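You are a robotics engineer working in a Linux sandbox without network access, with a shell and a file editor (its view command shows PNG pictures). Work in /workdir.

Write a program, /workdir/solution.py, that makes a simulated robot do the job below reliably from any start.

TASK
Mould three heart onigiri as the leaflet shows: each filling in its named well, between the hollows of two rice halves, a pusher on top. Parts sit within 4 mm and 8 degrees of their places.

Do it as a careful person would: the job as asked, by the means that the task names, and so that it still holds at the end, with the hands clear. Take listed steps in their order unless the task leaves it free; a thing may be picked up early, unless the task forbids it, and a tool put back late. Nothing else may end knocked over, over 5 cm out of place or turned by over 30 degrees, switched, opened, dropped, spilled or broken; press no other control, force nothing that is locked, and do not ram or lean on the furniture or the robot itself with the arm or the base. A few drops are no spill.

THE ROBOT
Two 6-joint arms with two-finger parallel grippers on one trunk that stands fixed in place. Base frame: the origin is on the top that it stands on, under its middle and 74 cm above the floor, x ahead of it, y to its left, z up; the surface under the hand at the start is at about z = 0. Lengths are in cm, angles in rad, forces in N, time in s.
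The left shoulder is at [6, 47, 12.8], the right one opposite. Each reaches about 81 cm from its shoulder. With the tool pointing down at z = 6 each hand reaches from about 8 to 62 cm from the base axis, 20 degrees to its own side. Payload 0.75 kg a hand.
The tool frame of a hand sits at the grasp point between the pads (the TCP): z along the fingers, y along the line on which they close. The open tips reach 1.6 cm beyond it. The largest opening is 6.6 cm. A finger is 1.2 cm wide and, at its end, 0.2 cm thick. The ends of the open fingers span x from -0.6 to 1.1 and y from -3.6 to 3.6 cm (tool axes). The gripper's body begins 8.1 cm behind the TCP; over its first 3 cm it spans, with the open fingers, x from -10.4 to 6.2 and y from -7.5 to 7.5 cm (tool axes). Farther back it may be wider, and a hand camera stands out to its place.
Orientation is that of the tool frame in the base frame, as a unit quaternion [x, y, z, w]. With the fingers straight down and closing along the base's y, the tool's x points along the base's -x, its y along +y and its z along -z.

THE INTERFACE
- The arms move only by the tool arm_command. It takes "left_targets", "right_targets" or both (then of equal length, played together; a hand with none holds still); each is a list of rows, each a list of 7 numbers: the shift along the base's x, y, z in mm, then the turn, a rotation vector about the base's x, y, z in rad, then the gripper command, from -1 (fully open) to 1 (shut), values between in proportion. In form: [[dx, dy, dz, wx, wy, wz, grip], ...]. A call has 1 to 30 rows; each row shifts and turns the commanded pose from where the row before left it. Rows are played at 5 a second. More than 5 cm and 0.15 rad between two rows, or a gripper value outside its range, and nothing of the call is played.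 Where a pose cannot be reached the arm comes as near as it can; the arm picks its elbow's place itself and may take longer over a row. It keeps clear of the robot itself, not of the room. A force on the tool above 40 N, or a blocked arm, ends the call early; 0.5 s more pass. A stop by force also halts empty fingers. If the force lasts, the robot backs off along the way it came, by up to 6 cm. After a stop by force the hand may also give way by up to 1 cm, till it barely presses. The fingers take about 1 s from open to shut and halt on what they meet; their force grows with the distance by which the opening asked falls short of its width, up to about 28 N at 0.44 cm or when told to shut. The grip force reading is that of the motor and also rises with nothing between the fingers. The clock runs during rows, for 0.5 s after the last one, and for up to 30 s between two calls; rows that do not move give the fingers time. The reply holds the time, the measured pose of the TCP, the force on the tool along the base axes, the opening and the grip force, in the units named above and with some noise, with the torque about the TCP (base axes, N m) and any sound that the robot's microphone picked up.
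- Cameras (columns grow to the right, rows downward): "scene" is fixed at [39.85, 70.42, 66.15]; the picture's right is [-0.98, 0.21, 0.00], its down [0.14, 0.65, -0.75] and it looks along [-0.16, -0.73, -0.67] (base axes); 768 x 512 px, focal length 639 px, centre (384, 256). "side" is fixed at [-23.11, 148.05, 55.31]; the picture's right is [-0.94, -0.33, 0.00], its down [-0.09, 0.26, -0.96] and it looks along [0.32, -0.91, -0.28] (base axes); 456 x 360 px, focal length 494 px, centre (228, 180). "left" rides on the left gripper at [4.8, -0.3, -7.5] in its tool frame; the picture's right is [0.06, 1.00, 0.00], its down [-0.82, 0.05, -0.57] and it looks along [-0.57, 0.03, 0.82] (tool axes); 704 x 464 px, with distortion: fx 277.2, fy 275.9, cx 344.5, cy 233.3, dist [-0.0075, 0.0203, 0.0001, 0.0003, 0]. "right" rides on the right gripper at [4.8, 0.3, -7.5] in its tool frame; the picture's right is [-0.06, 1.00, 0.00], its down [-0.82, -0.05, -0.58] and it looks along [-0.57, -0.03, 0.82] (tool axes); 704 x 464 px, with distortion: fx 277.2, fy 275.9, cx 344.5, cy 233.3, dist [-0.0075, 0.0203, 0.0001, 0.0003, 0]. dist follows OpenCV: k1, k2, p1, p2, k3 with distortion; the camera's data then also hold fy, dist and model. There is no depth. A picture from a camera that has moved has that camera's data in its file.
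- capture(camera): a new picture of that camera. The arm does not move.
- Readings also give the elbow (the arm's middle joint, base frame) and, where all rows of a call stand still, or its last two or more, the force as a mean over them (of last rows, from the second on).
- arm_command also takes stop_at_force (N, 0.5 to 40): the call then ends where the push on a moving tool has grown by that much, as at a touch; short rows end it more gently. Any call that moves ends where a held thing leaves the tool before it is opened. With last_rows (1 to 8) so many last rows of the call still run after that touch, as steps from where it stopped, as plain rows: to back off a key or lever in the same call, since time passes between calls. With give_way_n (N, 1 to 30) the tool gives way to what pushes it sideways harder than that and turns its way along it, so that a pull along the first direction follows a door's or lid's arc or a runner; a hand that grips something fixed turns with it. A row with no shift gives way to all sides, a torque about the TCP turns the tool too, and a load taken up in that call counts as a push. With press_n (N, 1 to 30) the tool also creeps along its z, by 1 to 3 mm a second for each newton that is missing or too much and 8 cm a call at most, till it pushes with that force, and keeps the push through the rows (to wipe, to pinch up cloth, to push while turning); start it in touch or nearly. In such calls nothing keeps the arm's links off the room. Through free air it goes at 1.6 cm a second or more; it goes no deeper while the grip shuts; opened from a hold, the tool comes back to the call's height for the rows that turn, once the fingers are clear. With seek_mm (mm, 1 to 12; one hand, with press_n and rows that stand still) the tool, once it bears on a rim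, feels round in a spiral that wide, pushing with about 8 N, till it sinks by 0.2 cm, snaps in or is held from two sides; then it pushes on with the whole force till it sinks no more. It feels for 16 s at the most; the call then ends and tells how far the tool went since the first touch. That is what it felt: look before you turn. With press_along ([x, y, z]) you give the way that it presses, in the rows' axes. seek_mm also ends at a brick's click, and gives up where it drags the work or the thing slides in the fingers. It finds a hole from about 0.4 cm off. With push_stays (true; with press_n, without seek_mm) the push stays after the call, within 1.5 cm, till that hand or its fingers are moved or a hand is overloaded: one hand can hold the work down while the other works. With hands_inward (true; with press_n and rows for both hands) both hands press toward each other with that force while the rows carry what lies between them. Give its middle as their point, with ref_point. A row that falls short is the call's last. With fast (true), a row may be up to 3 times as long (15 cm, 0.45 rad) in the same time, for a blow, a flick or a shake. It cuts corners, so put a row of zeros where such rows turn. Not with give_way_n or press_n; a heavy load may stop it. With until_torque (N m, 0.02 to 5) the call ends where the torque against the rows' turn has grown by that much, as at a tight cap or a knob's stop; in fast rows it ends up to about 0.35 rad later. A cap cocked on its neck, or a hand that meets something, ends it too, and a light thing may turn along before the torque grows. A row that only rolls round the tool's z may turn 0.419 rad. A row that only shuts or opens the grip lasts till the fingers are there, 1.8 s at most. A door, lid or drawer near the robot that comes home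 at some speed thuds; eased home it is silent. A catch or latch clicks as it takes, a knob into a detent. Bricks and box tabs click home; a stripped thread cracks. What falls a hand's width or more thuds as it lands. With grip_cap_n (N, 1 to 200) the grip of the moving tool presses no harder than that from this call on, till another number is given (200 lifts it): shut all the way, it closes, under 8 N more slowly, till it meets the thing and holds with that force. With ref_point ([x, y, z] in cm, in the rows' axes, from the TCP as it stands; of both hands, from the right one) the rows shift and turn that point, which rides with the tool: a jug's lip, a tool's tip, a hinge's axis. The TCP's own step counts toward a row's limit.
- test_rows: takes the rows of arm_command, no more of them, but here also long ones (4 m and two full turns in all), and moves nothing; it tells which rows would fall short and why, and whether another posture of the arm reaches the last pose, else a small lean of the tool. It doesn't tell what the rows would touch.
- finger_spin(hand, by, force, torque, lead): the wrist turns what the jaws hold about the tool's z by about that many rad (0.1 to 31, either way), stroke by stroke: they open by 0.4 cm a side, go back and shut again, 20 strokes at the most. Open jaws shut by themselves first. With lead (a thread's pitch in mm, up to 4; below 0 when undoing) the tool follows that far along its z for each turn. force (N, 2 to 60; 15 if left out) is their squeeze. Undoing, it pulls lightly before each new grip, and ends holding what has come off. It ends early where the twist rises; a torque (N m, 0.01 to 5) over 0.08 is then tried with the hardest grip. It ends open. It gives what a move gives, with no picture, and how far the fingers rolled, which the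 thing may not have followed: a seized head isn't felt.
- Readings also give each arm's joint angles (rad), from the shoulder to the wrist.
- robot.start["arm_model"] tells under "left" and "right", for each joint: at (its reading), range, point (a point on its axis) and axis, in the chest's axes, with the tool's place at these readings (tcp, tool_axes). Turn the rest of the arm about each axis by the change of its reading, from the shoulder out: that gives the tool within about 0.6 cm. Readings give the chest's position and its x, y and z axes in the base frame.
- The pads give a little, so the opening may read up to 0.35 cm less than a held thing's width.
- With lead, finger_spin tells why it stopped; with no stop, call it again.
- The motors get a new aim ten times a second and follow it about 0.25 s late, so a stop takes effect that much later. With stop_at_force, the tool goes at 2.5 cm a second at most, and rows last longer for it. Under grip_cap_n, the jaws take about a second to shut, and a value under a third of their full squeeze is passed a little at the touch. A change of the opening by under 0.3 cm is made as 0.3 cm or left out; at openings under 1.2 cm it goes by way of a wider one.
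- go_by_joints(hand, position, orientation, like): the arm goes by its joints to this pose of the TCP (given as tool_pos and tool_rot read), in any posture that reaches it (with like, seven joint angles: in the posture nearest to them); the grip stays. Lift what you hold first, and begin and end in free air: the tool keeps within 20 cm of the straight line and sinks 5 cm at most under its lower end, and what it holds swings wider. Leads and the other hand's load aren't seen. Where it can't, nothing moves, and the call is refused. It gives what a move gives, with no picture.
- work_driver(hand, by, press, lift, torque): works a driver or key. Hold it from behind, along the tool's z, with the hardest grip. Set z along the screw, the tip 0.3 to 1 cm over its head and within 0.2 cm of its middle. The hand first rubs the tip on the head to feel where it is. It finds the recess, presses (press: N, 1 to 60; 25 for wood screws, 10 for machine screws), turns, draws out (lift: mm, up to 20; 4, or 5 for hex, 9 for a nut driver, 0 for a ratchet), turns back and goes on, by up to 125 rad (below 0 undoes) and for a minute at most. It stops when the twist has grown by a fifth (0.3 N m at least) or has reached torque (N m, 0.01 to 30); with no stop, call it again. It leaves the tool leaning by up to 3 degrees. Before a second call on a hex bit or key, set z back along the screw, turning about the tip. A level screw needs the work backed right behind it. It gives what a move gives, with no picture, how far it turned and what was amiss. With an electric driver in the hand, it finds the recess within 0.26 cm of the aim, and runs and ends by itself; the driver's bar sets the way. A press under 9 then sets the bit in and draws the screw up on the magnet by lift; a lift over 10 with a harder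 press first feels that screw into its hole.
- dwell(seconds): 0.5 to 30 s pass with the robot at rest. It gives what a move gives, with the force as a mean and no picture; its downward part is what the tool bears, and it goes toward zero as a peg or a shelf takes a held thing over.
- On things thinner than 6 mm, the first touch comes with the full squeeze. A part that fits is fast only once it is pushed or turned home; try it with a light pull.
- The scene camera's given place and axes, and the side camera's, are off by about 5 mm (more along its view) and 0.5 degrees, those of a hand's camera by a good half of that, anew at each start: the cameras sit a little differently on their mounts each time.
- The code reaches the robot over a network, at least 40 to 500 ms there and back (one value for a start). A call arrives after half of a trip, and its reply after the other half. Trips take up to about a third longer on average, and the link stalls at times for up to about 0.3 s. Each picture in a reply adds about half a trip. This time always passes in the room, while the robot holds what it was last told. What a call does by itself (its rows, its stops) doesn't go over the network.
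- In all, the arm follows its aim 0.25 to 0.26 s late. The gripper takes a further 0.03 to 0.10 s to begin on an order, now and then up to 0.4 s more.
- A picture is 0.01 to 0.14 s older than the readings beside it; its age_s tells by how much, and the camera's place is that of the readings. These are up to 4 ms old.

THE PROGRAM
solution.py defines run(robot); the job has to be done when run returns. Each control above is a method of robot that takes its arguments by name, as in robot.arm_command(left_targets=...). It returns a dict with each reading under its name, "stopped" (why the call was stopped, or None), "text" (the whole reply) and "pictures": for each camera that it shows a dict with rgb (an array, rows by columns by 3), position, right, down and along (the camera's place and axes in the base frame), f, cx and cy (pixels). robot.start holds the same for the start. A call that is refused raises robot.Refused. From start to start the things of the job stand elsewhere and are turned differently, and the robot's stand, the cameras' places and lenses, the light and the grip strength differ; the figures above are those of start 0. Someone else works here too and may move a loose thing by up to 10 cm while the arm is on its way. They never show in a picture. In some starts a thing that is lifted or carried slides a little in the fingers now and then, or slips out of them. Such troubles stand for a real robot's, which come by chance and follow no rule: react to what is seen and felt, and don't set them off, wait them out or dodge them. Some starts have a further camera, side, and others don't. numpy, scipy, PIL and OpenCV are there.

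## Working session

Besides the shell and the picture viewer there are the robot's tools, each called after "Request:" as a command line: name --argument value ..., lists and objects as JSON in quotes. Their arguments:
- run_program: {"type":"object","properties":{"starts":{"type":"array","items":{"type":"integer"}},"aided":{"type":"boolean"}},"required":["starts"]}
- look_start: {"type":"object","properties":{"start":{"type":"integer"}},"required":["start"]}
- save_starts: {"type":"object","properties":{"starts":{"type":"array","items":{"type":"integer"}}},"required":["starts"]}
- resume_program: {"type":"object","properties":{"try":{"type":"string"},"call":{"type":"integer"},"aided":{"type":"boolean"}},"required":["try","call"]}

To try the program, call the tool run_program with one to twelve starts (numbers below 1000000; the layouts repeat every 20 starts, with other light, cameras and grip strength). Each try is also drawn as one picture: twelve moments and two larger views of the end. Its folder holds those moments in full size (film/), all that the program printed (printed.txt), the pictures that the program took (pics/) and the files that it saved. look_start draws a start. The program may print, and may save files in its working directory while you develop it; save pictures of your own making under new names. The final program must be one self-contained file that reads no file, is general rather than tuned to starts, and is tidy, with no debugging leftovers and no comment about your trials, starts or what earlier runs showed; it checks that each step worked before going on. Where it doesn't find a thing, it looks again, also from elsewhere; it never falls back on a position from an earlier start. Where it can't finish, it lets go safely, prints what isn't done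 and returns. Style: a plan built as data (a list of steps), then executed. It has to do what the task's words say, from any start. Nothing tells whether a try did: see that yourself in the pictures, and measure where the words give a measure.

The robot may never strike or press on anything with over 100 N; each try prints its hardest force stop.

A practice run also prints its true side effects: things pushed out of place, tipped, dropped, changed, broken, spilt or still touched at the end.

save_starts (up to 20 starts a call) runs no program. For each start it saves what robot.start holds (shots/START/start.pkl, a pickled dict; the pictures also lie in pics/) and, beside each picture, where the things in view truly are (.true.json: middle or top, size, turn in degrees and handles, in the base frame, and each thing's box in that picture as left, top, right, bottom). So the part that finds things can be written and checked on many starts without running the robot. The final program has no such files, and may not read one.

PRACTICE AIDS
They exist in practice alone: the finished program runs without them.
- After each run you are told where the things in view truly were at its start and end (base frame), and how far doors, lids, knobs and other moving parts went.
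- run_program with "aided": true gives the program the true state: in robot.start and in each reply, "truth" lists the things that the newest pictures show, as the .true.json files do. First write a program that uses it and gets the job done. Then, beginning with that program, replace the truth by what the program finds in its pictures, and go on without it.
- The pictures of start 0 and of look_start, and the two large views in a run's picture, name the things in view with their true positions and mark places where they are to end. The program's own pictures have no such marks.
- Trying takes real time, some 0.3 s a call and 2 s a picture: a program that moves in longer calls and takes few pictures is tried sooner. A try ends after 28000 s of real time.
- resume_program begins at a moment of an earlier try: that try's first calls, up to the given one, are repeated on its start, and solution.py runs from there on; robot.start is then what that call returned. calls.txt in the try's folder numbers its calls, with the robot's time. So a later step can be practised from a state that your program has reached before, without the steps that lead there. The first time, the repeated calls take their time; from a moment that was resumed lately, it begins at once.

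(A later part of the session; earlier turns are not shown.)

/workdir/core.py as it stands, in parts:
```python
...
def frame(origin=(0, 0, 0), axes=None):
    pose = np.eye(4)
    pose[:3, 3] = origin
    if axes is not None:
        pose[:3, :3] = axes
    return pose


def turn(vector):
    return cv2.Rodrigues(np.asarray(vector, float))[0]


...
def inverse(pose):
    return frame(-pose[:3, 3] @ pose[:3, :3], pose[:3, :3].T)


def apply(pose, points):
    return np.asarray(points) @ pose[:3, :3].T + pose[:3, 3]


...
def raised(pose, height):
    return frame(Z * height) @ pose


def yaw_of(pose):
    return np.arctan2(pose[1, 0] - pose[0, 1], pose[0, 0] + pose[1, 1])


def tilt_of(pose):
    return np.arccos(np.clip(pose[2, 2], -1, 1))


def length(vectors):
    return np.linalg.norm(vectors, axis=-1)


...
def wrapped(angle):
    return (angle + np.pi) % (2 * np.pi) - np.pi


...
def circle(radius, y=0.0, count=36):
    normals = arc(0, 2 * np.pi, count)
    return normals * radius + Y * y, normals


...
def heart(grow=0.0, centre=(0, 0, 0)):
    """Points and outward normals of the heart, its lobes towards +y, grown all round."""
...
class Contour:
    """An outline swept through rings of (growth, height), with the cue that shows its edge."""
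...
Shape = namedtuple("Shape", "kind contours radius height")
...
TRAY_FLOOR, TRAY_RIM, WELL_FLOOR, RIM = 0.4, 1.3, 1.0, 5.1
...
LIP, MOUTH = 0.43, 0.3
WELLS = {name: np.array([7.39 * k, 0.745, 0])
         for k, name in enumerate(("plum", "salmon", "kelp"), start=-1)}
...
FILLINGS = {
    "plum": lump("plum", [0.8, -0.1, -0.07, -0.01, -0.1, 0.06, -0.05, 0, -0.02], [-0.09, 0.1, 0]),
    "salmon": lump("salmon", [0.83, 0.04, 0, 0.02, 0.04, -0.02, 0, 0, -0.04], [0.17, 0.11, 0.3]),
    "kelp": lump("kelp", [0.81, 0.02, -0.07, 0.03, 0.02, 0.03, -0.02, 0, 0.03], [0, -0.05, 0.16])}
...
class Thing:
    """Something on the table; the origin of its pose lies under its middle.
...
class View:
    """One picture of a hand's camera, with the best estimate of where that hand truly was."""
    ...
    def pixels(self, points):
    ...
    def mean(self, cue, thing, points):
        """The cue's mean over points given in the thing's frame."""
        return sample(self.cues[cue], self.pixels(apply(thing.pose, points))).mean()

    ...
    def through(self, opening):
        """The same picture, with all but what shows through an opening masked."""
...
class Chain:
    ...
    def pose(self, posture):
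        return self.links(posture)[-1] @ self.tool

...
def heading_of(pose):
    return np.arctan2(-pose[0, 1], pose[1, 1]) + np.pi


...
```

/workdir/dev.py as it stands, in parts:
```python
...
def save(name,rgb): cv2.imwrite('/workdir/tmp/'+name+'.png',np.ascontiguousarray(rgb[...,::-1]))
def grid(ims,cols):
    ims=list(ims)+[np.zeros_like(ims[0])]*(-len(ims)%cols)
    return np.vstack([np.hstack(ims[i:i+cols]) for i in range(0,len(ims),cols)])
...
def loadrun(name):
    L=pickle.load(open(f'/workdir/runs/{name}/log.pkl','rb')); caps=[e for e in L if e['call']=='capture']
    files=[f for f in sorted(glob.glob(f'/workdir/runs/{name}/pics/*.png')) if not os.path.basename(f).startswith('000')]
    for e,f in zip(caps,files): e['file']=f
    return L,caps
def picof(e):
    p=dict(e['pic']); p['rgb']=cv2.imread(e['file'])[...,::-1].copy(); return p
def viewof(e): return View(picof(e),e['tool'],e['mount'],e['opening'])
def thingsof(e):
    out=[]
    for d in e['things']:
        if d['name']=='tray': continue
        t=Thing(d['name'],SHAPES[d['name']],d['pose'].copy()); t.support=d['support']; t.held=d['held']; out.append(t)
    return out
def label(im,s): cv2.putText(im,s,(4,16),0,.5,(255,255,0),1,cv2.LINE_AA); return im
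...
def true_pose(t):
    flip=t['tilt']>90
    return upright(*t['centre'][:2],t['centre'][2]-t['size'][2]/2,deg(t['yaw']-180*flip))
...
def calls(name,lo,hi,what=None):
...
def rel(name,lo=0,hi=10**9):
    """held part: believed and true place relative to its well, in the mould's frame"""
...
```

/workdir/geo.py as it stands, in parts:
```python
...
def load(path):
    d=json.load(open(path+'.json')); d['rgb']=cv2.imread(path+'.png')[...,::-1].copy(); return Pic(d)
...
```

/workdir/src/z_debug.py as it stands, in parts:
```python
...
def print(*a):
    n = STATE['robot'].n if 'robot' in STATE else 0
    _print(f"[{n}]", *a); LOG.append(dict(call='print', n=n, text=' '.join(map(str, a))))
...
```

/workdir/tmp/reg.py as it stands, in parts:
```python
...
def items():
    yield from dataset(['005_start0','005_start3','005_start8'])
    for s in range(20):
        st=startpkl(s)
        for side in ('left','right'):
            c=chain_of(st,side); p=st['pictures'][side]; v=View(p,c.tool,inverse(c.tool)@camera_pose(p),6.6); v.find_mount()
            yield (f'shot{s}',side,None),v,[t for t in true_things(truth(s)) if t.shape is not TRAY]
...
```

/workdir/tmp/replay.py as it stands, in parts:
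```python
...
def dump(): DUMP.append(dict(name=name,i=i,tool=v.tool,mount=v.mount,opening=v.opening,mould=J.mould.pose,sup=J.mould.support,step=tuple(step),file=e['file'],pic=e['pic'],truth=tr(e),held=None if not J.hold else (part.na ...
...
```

```bash
cd /workdir && cat > tmp/drops.py <<'E'
import sys; sys.path.insert(0,'.')
from dev import *
np.set_printoptions(precision=2,sign='+',floatmode='fixed')
def drops(name):
    L,caps=loadrun(name); out=[]
    for r in rel(name):
        if not r['last'] or r['step'][0] not in FILLINGS: continue
        e=caps[r['i']]; f=caps[r['i']+1]; w=WELLS[r['step'][1]]
        def inm(cap,pred):
            T=[t for t in cap['r']['truth'] if 'foot_top_z' in t]; M=inverse(true_pose([t for t in T if 'mould' in t['name']][0]))
            c=[(apply(M,t['centre'])-w,t) for t in T if pred(t['name'])]; c=[x for x in c if length(x[0][:2])<2]
            return c[0] if c else (np.full(3,np.nan),dict(tilt=-1,yaw=0))
        rice,_=inm(e,lambda n:'rice heart' in n); a,ta=inm(e,lambda n:n.startswith(r['step'][0])); b,tb=inm(f,lambda n:n.startswith(r['step'][0]))
        h=np.degrees(wrapped(heading_of(r['tool']))); ops=[x['r']['right_grip_width'] for x in L if e['n']<x['n']<f['n'] and x['call']=='arm_command']
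        print(name[4:],r['step'][0][:4],'i%d'%r['i'],'h%4.0f t%2.0f'%(h,180-np.degrees(tilt_of(r['tool']))),'est',r['est'],'true',a,'tilt',ta['tilt'],'rice',rice[:2],'->',b,'tilt',tb['tilt'],'w %.2f'%r['w'],ops[0],'dyaw %d'%(tb['yaw']-ta['yaw']))
for n in sys.argv[1:]: drops(n)
E
python tmp/drops.py $(cd runs; ls -d 009*)
```

```text
start40 plum i43 h 165 t 9 est [+0.01 -0.02 +4.26] true [+0.01 +0.03 +4.15] tilt 1 rice [+0.04 +0.12] -> [+0.01 +0.03 +2.45] tilt 0 w 1.63 2.15 dyaw 4
start40 salm i53 h  45 t 5 est [-0.05 -0.01 +4.15] true [+0.05 -0.02 +4.15] tilt 1 rice [-0.04 +0.02] -> [-0.04 +0.02 +2.45] tilt 0 w 1.67 2.07 dyaw 4
start40 kelp i63 h -90 t16 est [-0.01 -0.13 +3.51] true [+0.06 -0.16 +3.45] tilt 1 rice [-0.03 -0.12] -> [+0.03 -0.25 +2.45] tilt 0 w 1.67 2.07 dyaw -1
start41 plum i46 h-120 t19 est [-0.10 +0.06 +4.28] true [-0.17 +0.16 +4.25] tilt 1 rice [+0.04 -0.08] -> [-0.17 +0.16 +2.45] tilt 0 w 1.73 2.21 dyaw 0
start41 salm i56 h -90 t20 est [+0.03 +0.01 +3.66] true [+0.00 +0.06 +3.45] tilt 1 rice [-0.10 -0.11] -> [+0.00 +0.06 +2.45] tilt 0 w 1.66 2.16 dyaw 0
start41 kelp i66 h -90 t19 est [+0.05 -0.04 +3.61] true [+0.09 +0.02 +3.65] tilt 2 rice [-0.09 -0.11] -> [+0.09 +0.02 +2.45] tilt 0 w 1.66 2.16 dyaw 0
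start42 plum i45 h 165 t13 est [+0.02 +0.03 +4.53] true [-0.08 +0.06 +4.45] tilt 2 rice [-0.00 -0.05] -> [+0.02 +0.05 +2.45] tilt 0 w 1.64 2.04 dyaw 5
start42 salm i56 h  45 t 5 est [-0.02 +0.05 +4.35] true [-0.04 +0.18 +4.35] tilt 1 rice [-0.06 +0.08] -> [-0.04 +0.18 +2.45] tilt 0 w 1.68 2.18 dyaw -1
start42 kelp i66 h -90 t15 est [-0.01 +0.11 +3.91] true [-0.02 +0.19 +3.85] tilt 0 rice [-0.13 +0.11] -> [+0.08 +0.17 +2.45] tilt 0 w 1.72 2.22 dyaw 0
start46 plum i44 h 135 t13 est [+0.02 -0.07 +4.50] true [-0.02 -0.12 +4.45] tilt 2 rice [-0.03 -0.02] -> [-0.02 -0.12 +2.45] tilt 0 w 1.66 2.05 dyaw 0
start46 salm i54 h -90 t15 est [-0.02 -0.03 +3.71] true [+0.03 -0.04 +3.55] tilt 1 rice [+0.02 +0.06] -> [+0.02 +0.06 +2.45] tilt 0 w 1.66 2.16 dyaw -2
start46 kelp i64 h -90 t16 est [-0.01 +0.05 +3.93] true [-0.03 +0.03 +3.85] tilt 1 rice [-0.12 -0.08] -> [+0.07 +0.04 +2.45] tilt 0 w 1.69 2.11 dyaw 3
start48 plum i50 h -90 t20 est [-0.10 +0.03 +3.81] true [-0.07 +0.07 +3.75] tilt 1 rice [+0.07 -0.11] -> [-0.07 +0.07 +2.45] tilt 0 w 1.67 2.17 dyaw -2
start48 salm i61 h -90 t19 est [+0.01 +0.06 +3.72] true [+0.06 +0.08 +3.55] tilt 2 rice [-0.02 -0.04] -> [+0.06 +0.08 +2.45] tilt 0 w 1.67 2.17 dyaw 0
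start48 kelp i71 h -90 t20 est [+0.01 +0.07 +3.58] true [+0.08 +0.06 +3.55] tilt 1 rice [-0.11 +0.03] -> [+0.08 +0.06 +2.45] tilt 0 w 1.67 2.17 dyaw 0
start49 plum i49 h 165 t13 est [+0.00 +0.04 +4.64] true [-0.02 +0.04 +4.45] tilt 1 rice [-0.02 +0.04] -> [-0.02 +0.04 +2.45] tilt 0 w 1.64 2.11 dyaw 0
start49 salm i59 h 165 t 9 est [+0.12 -0.03 +4.68] true [+0.16 -0.06 +4.55] tilt 2 rice [-0.13 +0.00] -> [-0.33 +0.05 +2.55] tilt 42 w 1.72 2.18 dyaw 9
start49 kelp i69 h -90 t15 est [-0.00 +0.05 +3.80] true [+0.07 -0.00 +3.75] tilt 1 rice [-0.13 +0.04] -> [+0.09 +0.09 +2.45] tilt 0 w 1.68 2.07 dyaw 1
start51 plum i45 h 135 t18 est [+0.01 -0.02 +4.35] true [-0.09 -0.08 +4.25] tilt 1 rice [-0.09 +0.02] -> [+0.01 +0.01 +2.45] tilt 0 w 1.66 2.09 dyaw 1
start51 salm i55 h  45 t 5 est [+0.02 -0.05 +4.37] true [+0.03 +0.05 +4.35] tilt 1 rice [-0.08 -0.04] -> [+0.03 +0.05 +2.45] tilt 0 w 1.66 2.16 dyaw -5
start51 kelp i65 h -90 t20 est [-0.04 +0.02 +3.76] true [-0.06 +0.10 +3.75] tilt 1 rice [-0.06 +0.10] -> [-0.06 +0.10 +2.45] tilt 0 w 1.66 2.12 dyaw 4
start52 plum i43 h 135 t 8 est [-0.08 -0.02 +3.86] true [-0.17 +0.10 +3.85] tilt 2 rice [-0.02 -0.16] -> [-0.12 +0.01 +2.45] tilt 0 w 1.68 2.16 dyaw -1
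start52 salm i54 h 150 t14 est [+0.08 +0.06 +4.38] true [+0.01 +0.06 +4.15] tilt 1 rice [-0.08 +0.01] -> [+0.10 +0.11 +2.45] tilt 0 w 1.70 2.12 dyaw -1
start52 kelp i64 h  30 t14 est [+0.08 -0.02 +4.38] true [+0.10 -0.02 +4.35] tilt 1 rice [-0.17 +0.05] -> [-0.41 +0.27 +2.55] tilt 49 w 1.68 2.09 dyaw 5
start54 plum i44 h 165 t 9 est [+0.06 +0.00 +4.15] true [+0.02 -0.01 +4.15] tilt 1 rice [+0.02 -0.01] -> [+0.02 -0.01 +2.45] tilt 0 w 1.63 2.11 dyaw 5
start54 salm i54 h  45 t 5 est [-0.07 +0.02 +4.05] true [-0.09 +0.08 +4.05] tilt 2 rice [+0.11 +0.05] -> [-0.09 +0.08 +2.45] tilt 0 w 1.66 2.07 dyaw -1
start54 kelp i64 h -90 t21 est [-0.02 +0.06 +3.64] true [-0.01 +0.04 +3.65] tilt 1 rice [-0.11 +0.05] -> [-0.01 +0.04 +2.45] tilt 0 w 1.66 2.07 dyaw 3
start55 plum i45 h 165 t 9 est [-0.02 +0.03 +4.31] true [-0.08 +0.00 +4.35] tilt 1 rice [+0.01 -0.11] -> [-0.08 +0.00 +2.45] tilt 0 w 1.65 2.16 dyaw 3
start55 salm i56 h  45 t 5 est [-0.08 +0.02 +4.58] true [+0.01 +0.06 +4.55] tilt 1 rice [-0.00 -0.04] -> [-0.09 +0.08 +2.45] tilt 0 w 1.65 2.13 dyaw 0
start55 kelp i66 h -90 t21 est [-0.05 -0.03 +3.53] true [-0.01 +0.04 +3.25] tilt 0 rice [+0.09 +0.02] -> [-0.01 +0.04 +2.45] tilt 0 w 1.62 2.02 dyaw 0
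start56 plum i52 h 165 t 8 est [+0.07 -0.03 +4.17] true [-0.01 +0.01 +4.25] tilt 2 rice [-0.01 +0.01] -> [-0.01 +0.01 +2.45] tilt 0 w 1.66 2.16 dyaw 4
start56 salm i62 h  45 t 6 est [+0.06 -0.00 +4.31] true [+0.07 +0.06 +4.35] tilt 1 rice [-0.07 -0.12] -> [+0.07 +0.06 +2.45] tilt 0 w 1.66 2.16 dyaw -9
start56 kelp i73 h -90 t16 est [-0.06 +0.10 +3.73] true [-0.06 +0.05 +3.75] tilt 0 rice [-0.01 -0.17] -> [+0.05 +0.13 +2.45] tilt 0 w 1.66 2.16 dyaw 5
start57 plum i45 h 165 t19 est [+0.09 -0.01 +4.47] true [+0.10 -0.02 +4.35] tilt 1 rice [-0.00 -0.12] -> [+0.10 -0.02 +2.45] tilt 0 w 1.69 2.19 dyaw 1
start57 salm i55 h 165 t 9 est [+0.06 -0.08 +4.68] true [+0.11 -0.15 +4.55] tilt 1 rice [+0.11 -0.05] -> [+0.11 -0.15 +2.45] tilt 0 w 1.63 2.15 dyaw 7
start57 kelp i65 h -90 t16 est [-0.02 -0.02 +4.04] true [+0.02 -0.07 +3.95] tilt 1 rice [+0.02 +0.03] -> [+0.12 -0.08 +2.45] tilt 0 w 1.71 2.11 dyaw 1
```

```bash
cd /workdir && cat > tmp/s1.py <<'E'
import sys; sys.path.insert(0,'.')
from dev import *
def crop(e,well,k=3,half=(75,100),z=2.6,marks=True):
    v=viewof(e); M=[t for t in thingsof(e) if t.name=='mould'][0]; W=M.pose@frame(WELLS[well]); c=v.pixels(apply(W,Z*z))
    im=picof(e)['rgb']; A=np.float32([[k,0,k*(half[1]-c[0])],[0,k,k*(half[0]-c[1])]])
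    im=cv2.warpAffine(im,A,(2*k*half[1],2*k*half[0]),flags=cv2.INTER_CUBIC)
    if marks:
        for P in (heart(0,Z*2.33)[0],circle(1.1)[0]+Z*2.6):
            for u in v.pixels(apply(W,P))[::2]: cv2.circle(im,tuple(np.int32(A@np.r_[u,1])),1,(0,255,0),-1)
    return im
if __name__=='__main__':
  ims=[]
  for name,well,i0 in (('009_start49','salmon',59),('009_start52','kelp',64),('009_start41','plum',46)):
    L,caps=loadrun(name)
    s=[i for i,e in enumerate(caps) if 'seating' in e['where'] and e['step'][:2]==('lower half',well)][0]
    p=[i for i,e in enumerate(caps) if 'place' in e['where'] and e['step'][:2]==(well,well)]
    for i in (s,p[0],p[1]): ims.append(label(crop(caps[i],well),f'{name} {i}'))
  save('v',grid(ims,3))
E
python tmp/s1.py
```

```text
(no output)
```

View /workdir/tmp/v.png

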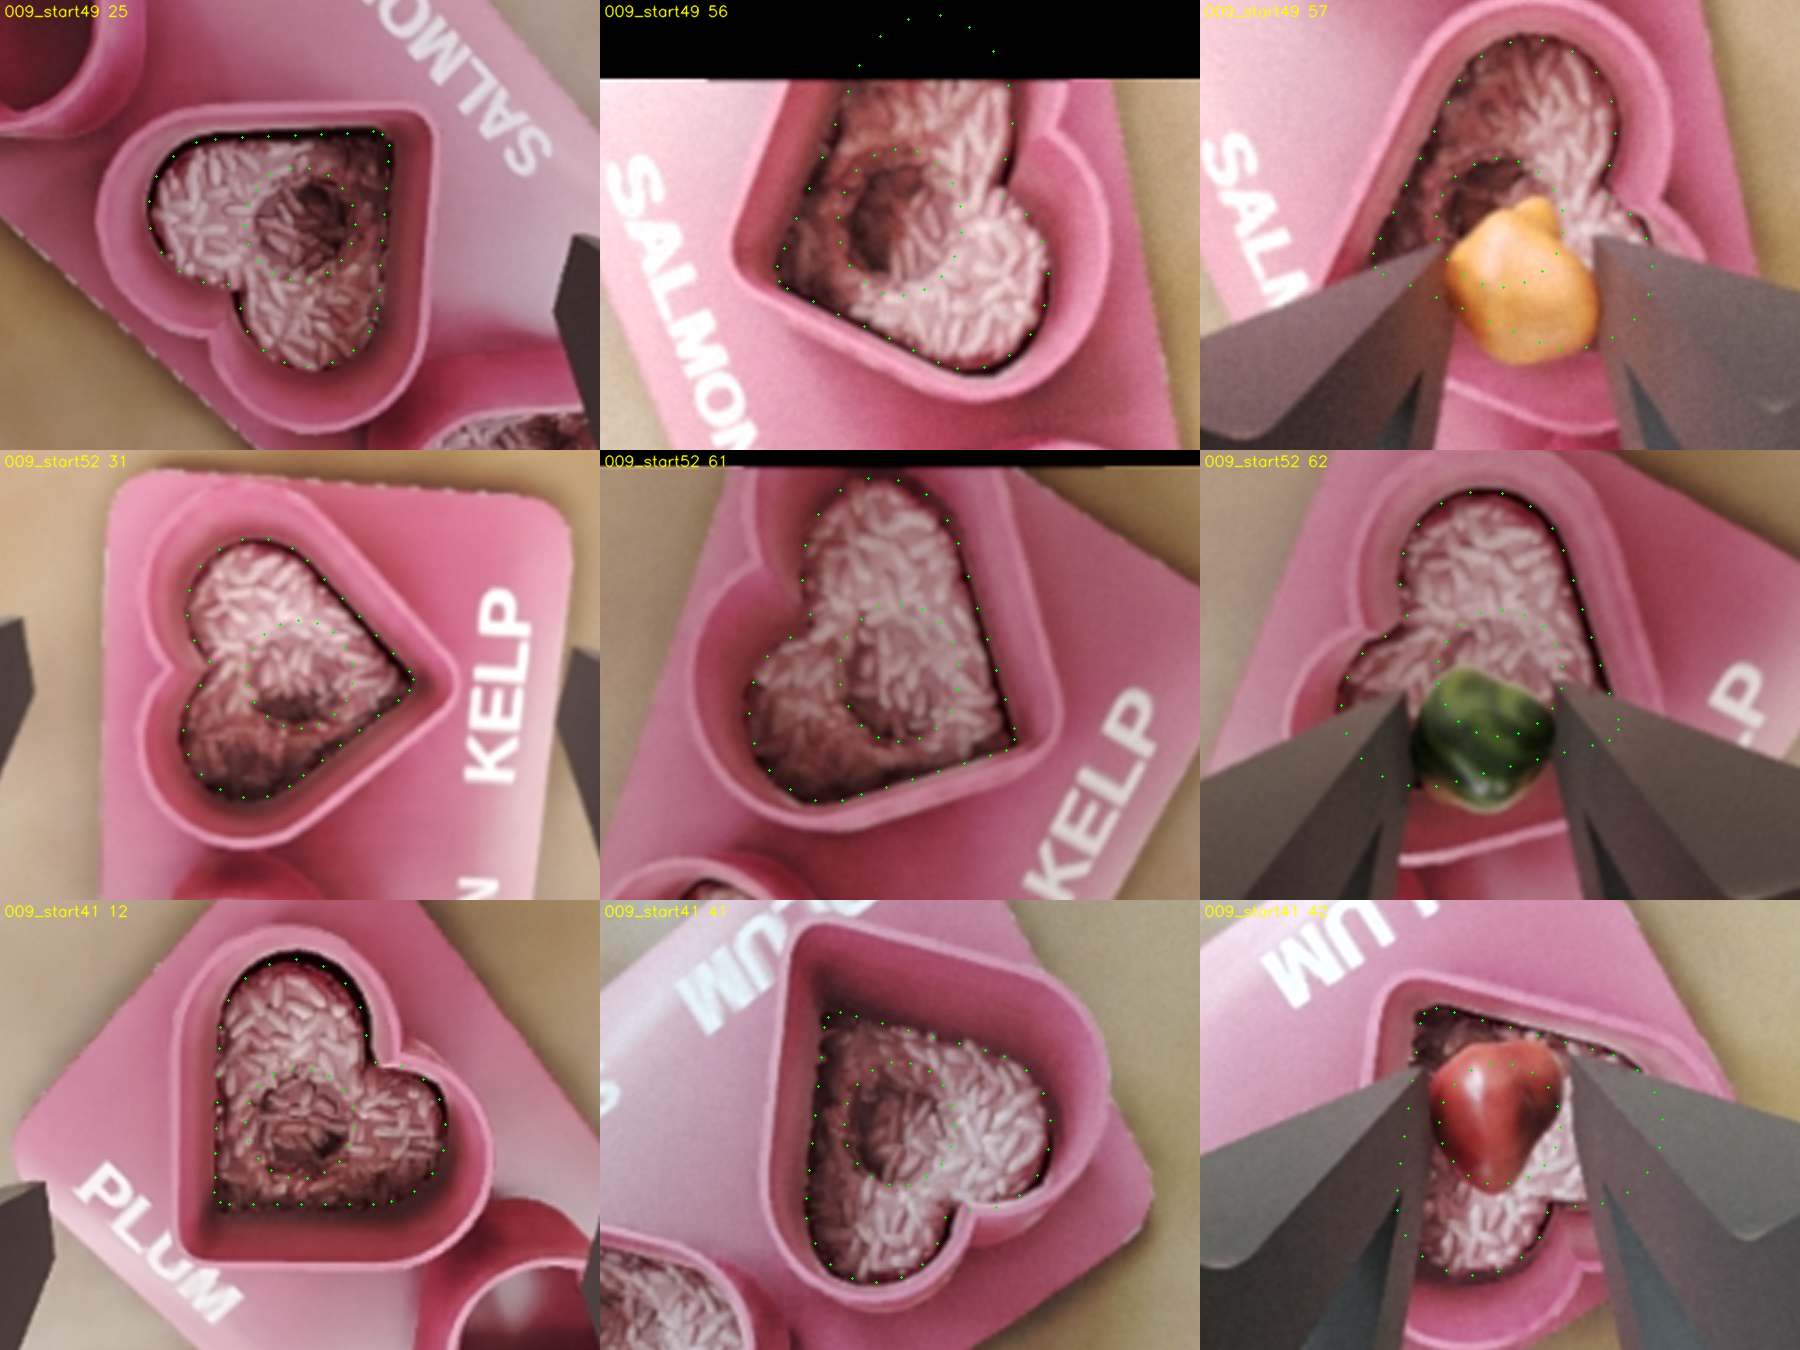

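```bash
cd /workdir && cat > tmp/low.py <<'E'
import sys; sys.path.insert(0,'.')
from dev import *
out=[]
for d in sorted(glob.glob('runs/00[89]_*')):
    name=os.path.basename(d); L,caps=loadrun(name); R={r['step'][1]:r for r in rel(name) if r['last'] and r['step'][0]=='lower half'}
    for well in WELLS:
        s=[i for i,e in enumerate(caps) if 'seating' in e['where'] and e['step'][:2]==('lower half',well)][-1]
        p=[i for i,e in enumerate(caps) if 'place' in e['where'] and e['step'][:2]==(well,well)][0]
        pk=[i for i,e in enumerate(caps) if 'pick' in e['where'] and e['step'][:2]==('lower half',well) and e['in_hand'] is None]
        e=caps[s]; T=[t for t in e['r']['truth'] if 'foot_top_z' in t]; M=inverse(true_pose([t for t in T if 'mould' in t['name']][0]))
        t=min([t for t in T if 'rice heart' in t['name']],key=lambda t:length(apply(M,t['centre'])-WELLS[well]))
        true=apply(M,t['centre'])-WELLS[well]; yaw=yaw_of(M@true_pose(t))
        def pack(e): return dict(pic=picof(e),tool=e['tool'],mount=e['mount'],opening=e['opening'],W=[x for x in e['things'] if x['name']=='mould'][0]['pose']@frame(WELLS[well]),things=e['things'])
        out.append(dict(name=name,well=well,true=true[:2],yaw=yaw,est=R[well]['est'][:2],held=R[well]['true'][:2],check=pack(e),vantage=pack(caps[p]),pick=[pack(caps[i]) for i in pk[-3:]],heading=heading_of(R[well]['tool'])))
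pickle.dump(out,open('tmp/low.pkl','wb'))
for k in ('true','est','held'): a=np.array([o[k] for o in out if o['name'][:3]=='009']); print(k,a.mean(0),a.std(0))
a=np.array([o['true']-o['est'] for o in out if o['name'][:3]=='009']); print('true-est',a.mean(0),a.std(0))
a=np.array([o['true']-o['held'] for o in out if o['name'][:3]=='009']); print('true-held',a.mean(0),a.std(0))
for o in out:
    if o['name'][:3]=='009':
        Rz=turn(-Z*o['heading'])[:2,:2]
        print(o['name'][4:],o['well'][:4],'h%4.0f'%np.degrees(wrapped(o['heading'])),'est',Rz@o['est'],'held',Rz@o['held'],'landed',Rz@o['true'])
E
python tmp/low.py
```

```text
true [-0.03 -0.02] [0.07 0.08]
est [-0.01 -0.01] [0.05 0.04]
held [-0.04  0.01] [0.06 0.06]
true-est [-0.03 -0.01] [0.06 0.07]
true-held [ 0.   -0.03] [0.06 0.07]
start40 plum h 132 est [-0.04 -0.05] held [ 0.01 -0.02] landed [ 0.06 -0.11]
start40 salm h -48 est [-0.04  0.02] held [-0.04 -0.02] landed [-0.04 -0.02]
start40 kelp h  46 est [-0.02  0.02] held [-0.02 -0.02] landed [-0.11 -0.06]
start41 plum h 133 est [-0.07  0.04] held [0.01 0.06] landed [-0.08  0.03]
start41 salm h 133 est [-0.01  0.04] held [0.11 0.08] landed [-0.02  0.15]
start41 kelp h 133 est [0.01 0.06] held [0.11 0.08] landed [-0.01  0.14]
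start42 plum h 133 est [-0.04  0.02] held [0.04 0.1 ] landed [-0.04  0.04]
start42 salm h -49 est [ 0.02 -0.01] held [-0.03 -0.07] landed [-0.1   0.01]
start42 kelp h  -0 est [-0.04  0.01] held [-0.13  0.11] landed [-0.13  0.11]
start46 plum h 133 est [-0.03 -0.02] held [0.01 0.03] landed [0.01 0.03]
start46 salm h  48 est [ 0.04 -0.08] held [ 0.06 -0.11] landed [0.06 0.03]
start46 kelp h  -0 est [ 0.01 -0.11] held [-0.02 -0.07] landed [-0.12 -0.08]
start48 plum h 180 est [-0.06 -0.02] held [-0.03 -0.09] landed [-0.07  0.11]
start48 salm h 178 est [0.01 0.04] held [0.02 0.04] landed [0.02 0.04]
start48 kelp h-133 est [ 0.05 -0.13] held [ 0.06 -0.1 ] landed [ 0.06 -0.1 ]
start49 plum h 133 est [ 0.03 -0.06] held [ 0.05 -0.01] landed [ 0.05 -0.01]
start49 salm h -48 est [-0.04 -0.04] held [-0.01 -0.04] landed [-0.09 -0.1 ]
start49 kelp h  -1 est [-0.09  0.03] held [-0.11  0.14] landed [-0.13  0.04]
start51 plum h 133 est [-0.    0.05] held [0.07 0.05] landed [0.07 0.05]
start51 salm h  47 est [ 0.02 -0.04] held [0.06 0.02] landed [-0.08  0.03]
start51 kelp h   0 est [-0.04 -0.02] held [-0.06  0.1 ] landed [-0.06  0.1 ]
start52 plum h 133 est [-0.07  0.02] held [-0.01  0.1 ] landed [-0.11  0.13]
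start52 salm h -48 est [-0.02 -0.02] held [-0.06 -0.05] landed [-0.06 -0.05]
start52 kelp h   1 est [-0.07  0.04] held [-0.08  0.1 ] landed [-0.17  0.06]
start54 plum h  47 est [0.02 0.04] held [ 0.   -0.02] landed [ 0.   -0.02]
start54 salm h   1 est [0.01 0.01] held [0.01 0.06] landed [0.11 0.05]
start54 kelp h  -1 est [-0.07  0.03] held [-0.11  0.05] landed [-0.11  0.05]
start55 plum h 133 est [-0.1  -0.03] held [-0.09  0.07] landed [-0.09  0.07]
start55 salm h -48 est [-0.03  0.04] held [-0.04  0.05] landed [ 0.03 -0.03]
start55 kelp h  -0 est [-0.04 -0.  ] held [-0.01  0.04] landed [0.09 0.02]
start56 plum h  48 est [-0.01 -0.04] held [-0.    0.02] landed [-0.    0.02]
start56 salm h   1 est [ 0.   -0.04] held [-0.05 -0.02] landed [-0.07 -0.12]
start56 kelp h  -0 est [-0.03 -0.04] held [-0.07  0.05] landed [-0.01 -0.17]
start57 plum h -48 est [ 0.04 -0.03] held [ 0.09 -0.08] landed [ 0.09 -0.08]
start57 salm h   1 est [ 0.02 -0.07] held [ 0.01 -0.05] landed [ 0.11 -0.05]
start57 kelp h  -1 est [ 0.02 -0.03] held [0.02 0.03] landed [0.02 0.03]
```

```bash
cd /workdir && cat > tmp/low2.py <<'E'
import sys; sys.path.insert(0,'.')
from dev import *
np.set_printoptions(precision=3)
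D=pickle.load(open('tmp/low.pkl','rb'))
def mk(p): return View(p['pic'],p['tool'],p['mount'],p['opening'])
def fit(p,cue,grow=0,spread=(0.15,0.15,0,0,0,0.03),rough=0.05):
    v=mk(p); W=p['W']; v=v.through(apply(W,heart(MOUTH,Z*RIM)[0]))
    v.cues=dict(v.cues); v.cues['x']=np.float32(cue(v))
    sh=Shape('rice',[Contour(heart(grow),[(0,1.33)],'x',rough)],2.4,1.6)
    part=Thing('r',sh,raised(W,WELL_FLOOR)); v.fit([part],[part.pose],np.diag(np.r_[np.zeros(6),spread])**2,[])
    return (inverse(W)@part.pose)[:2,3],part.support,part.shown
def texture(v):
    g=v.tone[...,1]; h=abs(g-cv2.GaussianBlur(g,(0,0),1.2)); return cv2.GaussianBlur(h,(0,0),1.0)*10
K=cv2.getStructuringElement(cv2.MORPH_ELLIPSE,(5,5))
cues=dict(pale=lambda v:v.cues['pale'],logG=lambda v:v.tone[...,1],white=lambda v:v.cues['white'],logR=lambda v:v.tone[...,0],closeG=lambda v:cv2.morphologyEx(v.tone[...,1],cv2.MORPH_CLOSE,K),texture=texture)
if __name__=='__main__':
  T=np.array([o['true'] for o in D]); print('none',T.std(0))
  for n,c in cues.items():
    for grow in (0,-0.1):
        r={k:[fit(o[k],c,grow) for o in D] for k in ('check','vantage')}; A,B=(np.array([x[0] for x in r[k]]) for k in r)
        print(n.ljust(8),grow,'check',(A-T).mean(0),(A-T).std(0),'max %.2f'%length(A-T).max(),'vant',(B-T).mean(0),(B-T).std(0),'diff',(A-B).std(0),'sup %.2f shown %.2f'%tuple(np.mean([x[1:] for x in r['check']],0)))
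E
python tmp/low2.py
```

```text
none [0.07  0.087]
pale     0 check [ 0.028 -0.028] [0.079 0.094] max 0.28 vant [0.032 0.044] [0.1   0.145] diff [0.109 0.138] sup 0.63 shown 0.91
pale     -0.1 check [0.047 0.003] [0.052 0.059] max 0.18 vant [0.048 0.014] [0.064 0.077] diff [0.048 0.062] sup 0.80 shown 0.95
logG     0 check [0.033 0.024] [0.077 0.095] max 0.32 vant [0.046 0.056] [0.09 0.11] diff [0.102 0.115] sup 0.70 shown 0.92
logG     -0.1 check [0.045 0.025] [0.058 0.062] max 0.18 vant [0.047 0.022] [0.062 0.069] diff [0.042 0.055] sup 0.88 shown 0.95
white    0 check [ 0.046 -0.102] [0.125 0.105] max 0.48 vant [ 0.008 -0.079] [0.09  0.101] diff [0.114 0.097] sup 0.82 shown 0.95
white    -0.1 check [ 0.064 -0.043] [0.115 0.093] max 0.52 vant [ 0.032 -0.058] [0.059 0.098] diff [0.108 0.111] sup 0.84 shown 0.97
logR     0 check [0.038 0.054] [0.093 0.124] max 0.38 vant [0.048 0.075] [0.1   0.128] diff [0.116 0.146] sup 0.65 shown 0.91
logR     -0.1 check [0.045 0.036] [0.061 0.067] max 0.21 vant [0.049 0.038] [0.07  0.072] diff [0.041 0.045] sup 0.86 shown 0.95
closeG   0 check [0.062 0.03 ] [0.12  0.163] max 0.46 vant [0.048 0.081] [0.142 0.158] diff [0.172 0.213] sup 0.56 shown 0.89
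closeG   -0.1 check [0.044 0.004] [0.063 0.068] max 0.23 vant [0.042 0.028] [0.081 0.092] diff [0.08  0.091] sup 0.74 shown 0.95
texture  0 check [0.027 0.011] [0.112 0.103] max 0.30 vant [ 0.028 -0.054] [0.081 0.095] diff [0.098 0.124] sup 0.78 shown 0.93
texture  -0.1 check [ 0.013 -0.013] [0.221 0.186] max 0.48 vant [ 0.033 -0.111] [0.179 0.182] diff [0.222 0.263] sup 0.65 shown 0.94
```

```bash
cd /workdir && cat > tmp/low3.py <<'E'
import sys; sys.path.insert(0,'.'); sys.path.insert(0,'tmp')
from low2 import *
T=np.array([o['true'] for o in D]); Es=np.array([o['est'] for o in D]); new=np.array([o['name'][:3]=='009' for o in D])
K3=cv2.getStructuringElement(cv2.MORPH_ELLIPSE,(3,3))
cues=dict(pale=cues['pale'],logG=cues['logG'],logB=lambda v:v.tone[...,2],deep=lambda v:np.log(v.rgb.min(2)+3),inv=lambda v:-60/(v.rgb.min(2)+10),close3=lambda v:cv2.morphologyEx(v.tone[...,1],cv2.MORPH_CLOSE,K3))
for n,c in cues.items():
    for grow in (-0.05,-0.1,-0.15):
      for rough in (0.05,):
        r={k:[fit(o[k],c,grow,rough=rough) for o in D] for k in ('check','vantage')}; A,B=(np.array([x[0] for x in r[k]]) for k in r)
        print(n.ljust(8),grow,rough,'check',(A-T).mean(0),(A-T).std(0),'max %.2f'%length(A-T).max(),'vant',(B-T).mean(0),(B-T).std(0),'diff',(A-B).std(0),'mix',(0.65*A+0.35*Es-T)[new].std(0),(A-T)[new].std(0),'slope %.2f'%np.polyfit((A-A.mean(0)).ravel(),(T-T.mean(0)).ravel(),1)[0])
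E
python tmp/low3.py
```

```text
pale     -0.05 0.05 check [ 0.036 -0.014] [0.048 0.065] max 0.20 vant [0.034 0.02 ] [0.069 0.1  ] diff [0.067 0.085] mix [0.046 0.061] [0.048 0.065] slope 0.86
pale     -0.1 0.05 check [0.047 0.003] [0.052 0.059] max 0.18 vant [0.048 0.014] [0.064 0.077] diff [0.048 0.062] mix [0.051 0.054] [0.055 0.053] slope 0.99
pale     -0.15 0.05 check [0.062 0.033] [0.073 0.067] max 0.30 vant [0.063 0.025] [0.075 0.075] diff [0.062 0.073] mix [0.06  0.055] [0.071 0.056] slope 0.68
logG     -0.05 0.05 check [0.034 0.015] [0.053 0.065] max 0.19 vant [0.043 0.026] [0.06  0.071] diff [0.053 0.055] mix [0.049 0.059] [0.053 0.06 ] slope 0.91
logG     -0.1 0.05 check [0.045 0.025] [0.058 0.062] max 0.18 vant [0.047 0.022] [0.062 0.069] diff [0.042 0.055] mix [0.054 0.057] [0.059 0.056] slope 1.02
logG     -0.15 0.05 check [0.055 0.049] [0.08  0.075] max 0.30 vant [0.056 0.03 ] [0.08  0.082] diff [0.063 0.082] mix [0.064 0.062] [0.076 0.065] slope 0.53
logB     -0.05 0.05 check [0.033 0.015] [0.052 0.067] max 0.20 vant [0.044 0.031] [0.06  0.074] diff [0.054 0.06 ] mix [0.049 0.06 ] [0.052 0.063] slope 0.90
logB     -0.1 0.05 check [0.044 0.026] [0.057 0.063] max 0.18 vant [0.045 0.025] [0.063 0.07 ] diff [0.04  0.052] mix [0.054 0.058] [0.059 0.058] slope 1.06
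logB     -0.15 0.05 check [0.055 0.051] [0.081 0.074] max 0.31 vant [0.054 0.03 ] [0.078 0.083] diff [0.06  0.078] mix [0.064 0.063] [0.077 0.066] slope 0.54
deep     -0.05 0.05 check [0.034 0.018] [0.053 0.065] max 0.19 vant [0.043 0.028] [0.059 0.071] diff [0.051 0.053] mix [0.049 0.059] [0.052 0.06 ] slope 0.95
deep     -0.1 0.05 check [0.043 0.029] [0.06  0.064] max 0.18 vant [0.046 0.023] [0.063 0.069] diff [0.041 0.053] mix [0.056 0.058] [0.061 0.058] slope 1.02
deep     -0.15 0.05 check [0.054 0.052] [0.082 0.075] max 0.30 vant [0.054 0.028] [0.083 0.083] diff [0.062 0.08 ] mix [0.064 0.064] [0.076 0.067] slope 0.51
inv      -0.05 0.05 check [0.036 0.02 ] [0.055 0.064] max 0.18 vant [0.046 0.027] [0.062 0.067] diff [0.048 0.052] mix [0.05  0.059] [0.055 0.06 ] slope 0.99
inv      -0.1 0.05 check [0.041 0.035] [0.063 0.065] max 0.20 vant [0.046 0.021] [0.064 0.071] diff [0.041 0.055] mix [0.056 0.06 ] [0.062 0.06 ] slope 1.00
inv      -0.15 0.05 check [0.052 0.053] [0.083 0.076] max 0.30 vant [0.049 0.022] [0.085 0.085] diff [0.064 0.081] mix [0.064 0.065] [0.076 0.069] slope 0.48
close3   -0.05 0.05 check [0.036 0.007] [0.058 0.069] max 0.21 vant [0.042 0.029] [0.067 0.083] diff [0.07  0.071] mix [0.051 0.061] [0.058 0.066] slope 0.73
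close3   -0.1 0.05 check [0.044 0.02 ] [0.058 0.061] max 0.19 vant [0.048 0.024] [0.065 0.073] diff [0.05  0.064] mix [0.055 0.055] [0.06  0.054] slope 0.94
close3   -0.15 0.05 check [0.055 0.044] [0.079 0.07 ] max 0.31 vant [0.056 0.032] [0.075 0.075] diff [0.062 0.079] mix [0.062 0.057] [0.073 0.058] slope 0.59
```

```bash
cd /workdir && grep -H -B1 -A2 "left the tool\|slipped" runs/00[5-9]*/printed.txt | cut -c1-170 | head -40; python - <<'E'
import sys; sys.path.insert(0,'/workdir')
from dev import *
W=lambda t:'rice heart' in t['name'] and t['centre'][2]>1.25
calls('009_start48',9,22,W); calls('009_start48',234,246,lambda t:W(t) and t['centre'][1]>5)
E
```

```text
runs/006_start4/printed.txt-[222] t=240 plum>plum h270 t20 | [-1.49  0.15  4.2 ] yaw -165 tilt 131
runs/006_start4/printed.txt:[222] the right arm stopped: stopped in row 6 (right hand): the held thing left the tool; the commanded pose is now the measured one
runs/006_start4/printed.txt-Traceback (most recent call last):
runs/006_start4/printed.txt-  File "solution.py", line 1140, in debug_run
--
runs/006_start8/printed.txt-[11] the lower half is not where it was
runs/006_start8/printed.txt:[29] the left arm stopped: stopped in row 4 (left hand): the held thing left the tool; the commanded pose is now the measured one
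runs/006_start8/printed.txt-[50]    slid [0.07 0.01 0.07 0.22 1.08 0.06] 0.8
runs/006_start8/printed.txt-[67] t=78 lower half>plum h180 t30 | [-0.07  0.07  1.8 ] yaw -1 tilt 0
--
runs/006_start8/printed.txt-[311] t=416 upper half>salmon h180 t20 | [0.24 0.12 2.5 ] yaw -3 tilt 0
runs/006_start8/printed.txt:[311] the left arm stopped: stopped in row 10 (left hand): the held thing left the tool; the commanded pose is now the measured one
runs/006_start8/printed.txt-[360] t=458 upper half>salmon h180 t20 | [0.02 0.18 3.4 ] yaw -180 tilt 180
runs/006_start8/printed.txt-[389] t=508 upper half>kelp h132 t15 | [-0.01  0.08  3.4 ] yaw -180 tilt 180
--
runs/008_start7/printed.txt-[265] t=324 upper half>plum h132 t5 seated | [-0.16  0.06  3.4 ] yaw 179 tilt 180
runs/008_start7/printed.txt:[298] the left arm stopped: stopped in row 2 (left hand): the held thing left the tool; the commanded pose is now the measured one
runs/008_start7/printed.txt-[303] t=374 upper half>salmon h0 t20 seated | [-0.05  0.15  3.4 ] yaw -179 tilt 180
runs/008_start7/printed.txt:[317] the left arm stopped: stopped in row 4 (left hand): the held thing left the tool; the commanded pose is now the measured one
runs/008_start7/printed.txt-[366] t=462 upper half>kelp h0 t30 seated | [0.08 0.05 3.4 ] yaw 179 tilt 180
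runs/008_start7/printed.txt-[406] t=521 pusher>plum h180 t25 seated | [-0.07  0.17  6.  ] yaw 0 tilt 0
--
runs/009_start48/printed.txt:[18] the left arm stopped: stopped in row 4 (left hand): the held thing left the tool; the commanded pose is now the measured one
runs/009_start48/printed.txt-[55] t=59 lower half>plum h180 t30 seated | [ 0.07 -0.11  1.8 ] yaw 1 tilt 0
runs/009_start48/printed.txt-[87] t=96 lower half>salmon h180 t20 seated | [-0.02 -0.04  1.8 ] yaw 0 tilt 0
--
runs/009_start48/printed.txt-[225] the upper half is not where it was
runs/009_start48/printed.txt:[242] the left arm stopped: stopped in row 4 (left hand): the held thing left the tool; the commanded pose is now the measured one
runs/009_start48/printed.txt-[279] t=359 upper half>plum h180 t30 seated | [ 0.05 -0.01  3.4 ] yaw -180 tilt 180
runs/009_start48/printed.txt-[318] t=396 upper half>salmon h180 t20 seated | [-0.01 -0.14  3.4 ] yaw 179 tilt 180
9 32.2 settle pick <module> _run_co  6 rows [42.81 18.73  5.22] w6.60 F[ 1. -2.  4.] miss [0.18 0.07 0.06] err [ 3.   1.   0.5  0.1  0.  -0.1] 
10 32.2 sight pick <module> _run_cod PIC 3  corr [-0.02 -0.01  0.01  0.04 -0.06 -0.03] 
11 33.4 settle pick <module> _run_co  2 rows [42.58 18.68  4.15] w6.60 F[ 2. -2.  3.] miss [-0.09 -0.   -0.  ] err [-1.4 -0.3  0.   0.2  0.6  0.3] 
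12 34.6 settle home_in pick <module>  3 rows [42.65 18.76  2.8 ] w6.60 F[ 2. -2.  3.] miss [-0.03  0.07 -0.15] 
13 35.5 settle home_in pick <module>  2 rows [42.74 18.84  2.75] w6.60 F[-2.  3.  2.] miss [ 0.06  0.15 -0.14] 
14 36.5 settle home_in pick <module>  2 rows [42.8  18.66  2.93] w6.60 F[-8.  8.  0.] miss [ 0.12 -0.03 -0.02] err [ 2.  -0.5 -0.2 -0.1 -0.4 -0.4] 
15 36.5 sight home_in pick <module>  PIC 4  corr [-0.01  0.    0.02  0.03  0.    0.01] 
16 39.4 squeeze pick <module> _run_c  4 rows [42.79 18.55  3.1 ] w4.56 F[-7.  8.  1.] 
17 39.4 sight pick <module> _run_cod PIC 5  corr [ 0.   -0.   -0.    0.01  0.    0.03] 
18 41.4 settle pick <module> _run_co  4 rows [42.66 18.59  5.45] w2.85 F[ 0. -1.  1.] miss [-0.11  0.05 -0.15] err [-1.8  0.8 -1.4  0.1  0.2 -0.1] STOP 
     >> the left arm stopped: stopped in row 4 (left hand): the held thing left the tool; the commanded pose is now the measured one
19 42.5 set_opening let_go <module>   2 rows [42.66 18.59  5.45] w3.35 F[1. 0. 1.] 
20 44.5 settle let_go <module> _run_  7 rows [42.92 18.21 12.81] w3.35 F[ 0.  1. -5.] miss [ 0.33 -0.35  0.86] err [ 5.7 -5.8  7.8 -0.7 -0.7  0.1] 
21 45.9 set_opening let_go <module>   2 rows [42.97 18.21 12.94] w6.60 F[-0.  1. -4.] 
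22 52.9 travel travel overlook surve 30 rows [30.06 24.55 23.96] w6.60 F[ 8. -3.  3.] 
234 332.8 sight pick <module> _run_cod PIC 77  corr [ 0.01 -0.02 -0.    0.05  0.09  0.02] 
235 334.8 settle pick <module> _run_co  6 rows [43.95 21.37  5.2 ] w6.60 F[ 3. -2.  4.] miss [-0.25 -0.08  0.02] err [-4.1 -1.4  0.2  0.1  0.1 -0.3] 
236 334.8 sight pick <module> _run_cod PIC 78  corr [ 0.01 -0.01 -0.01 -0.02 -0.02 -0.03] 
237 335.9 settle pick <module> _run_co  2 rows [44.14 21.55  4.08] w6.60 F[-2.  2.  2.] miss [-0.06  0.1  -0.11] err [-1.   1.6 -1.1  0.8 -0.2 -0.3] 
238 336.9 settle home_in pick <module>  2 rows [44.24 21.46  3.04] w6.60 F[-3.  4.  2.] miss [ 0.01 -0.    0.05] err [ 0.5  0.1  0.4  0.9 -0.1 -0.2] 
239 336.9 sight home_in pick <module>  PIC 79  corr [-0.01  0.    0.01  0.01 -0.01  0.01] 
240 339.8 squeeze pick <module> _run_c  4 rows [44.34 21.43  3.  ] w4.59 F[-2.  2.  3.] 
241 339.8 sight pick <module> _run_cod PIC 80  corr [-0.    0.    0.01  0.   -0.01  0.01] 
242 341.9 settle pick <module> _run_co  4 rows [44.31 21.44  5.46] w2.67 F[ 2. -0.  0.] miss [-0.01 -0.01 -0.04] err [-0.1  0.3 -0.4 -0.8 -0.6 -0.4] STOP 
     >> the left arm stopped: stopped in row 4 (left hand): the held thing left the tool; the commanded pose is now the measured one
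243 343.1 set_opening let_go <module>   2 rows [44.31 21.44  5.46] w3.10 F[ 0. -1.  0.] 
244 345.1 settle let_go <module> _run_  7 rows [44.48 21.11 12.8 ] w3.10 F[ 0.  1. -5.] miss [ 0.25 -0.32  0.71] err [ 4.4 -5.3  6.4 -0.8 -0.7 -0.2] 
245 346.4 set_opening let_go <module>   2 rows [44.48 21.13 12.92] w6.60 F[-0.  0. -5.] 
246 353.3 travel travel overlook surve 30 rows [30.08 24.33 24.25] w6.60 F[ 7. -4.  4.] 
```

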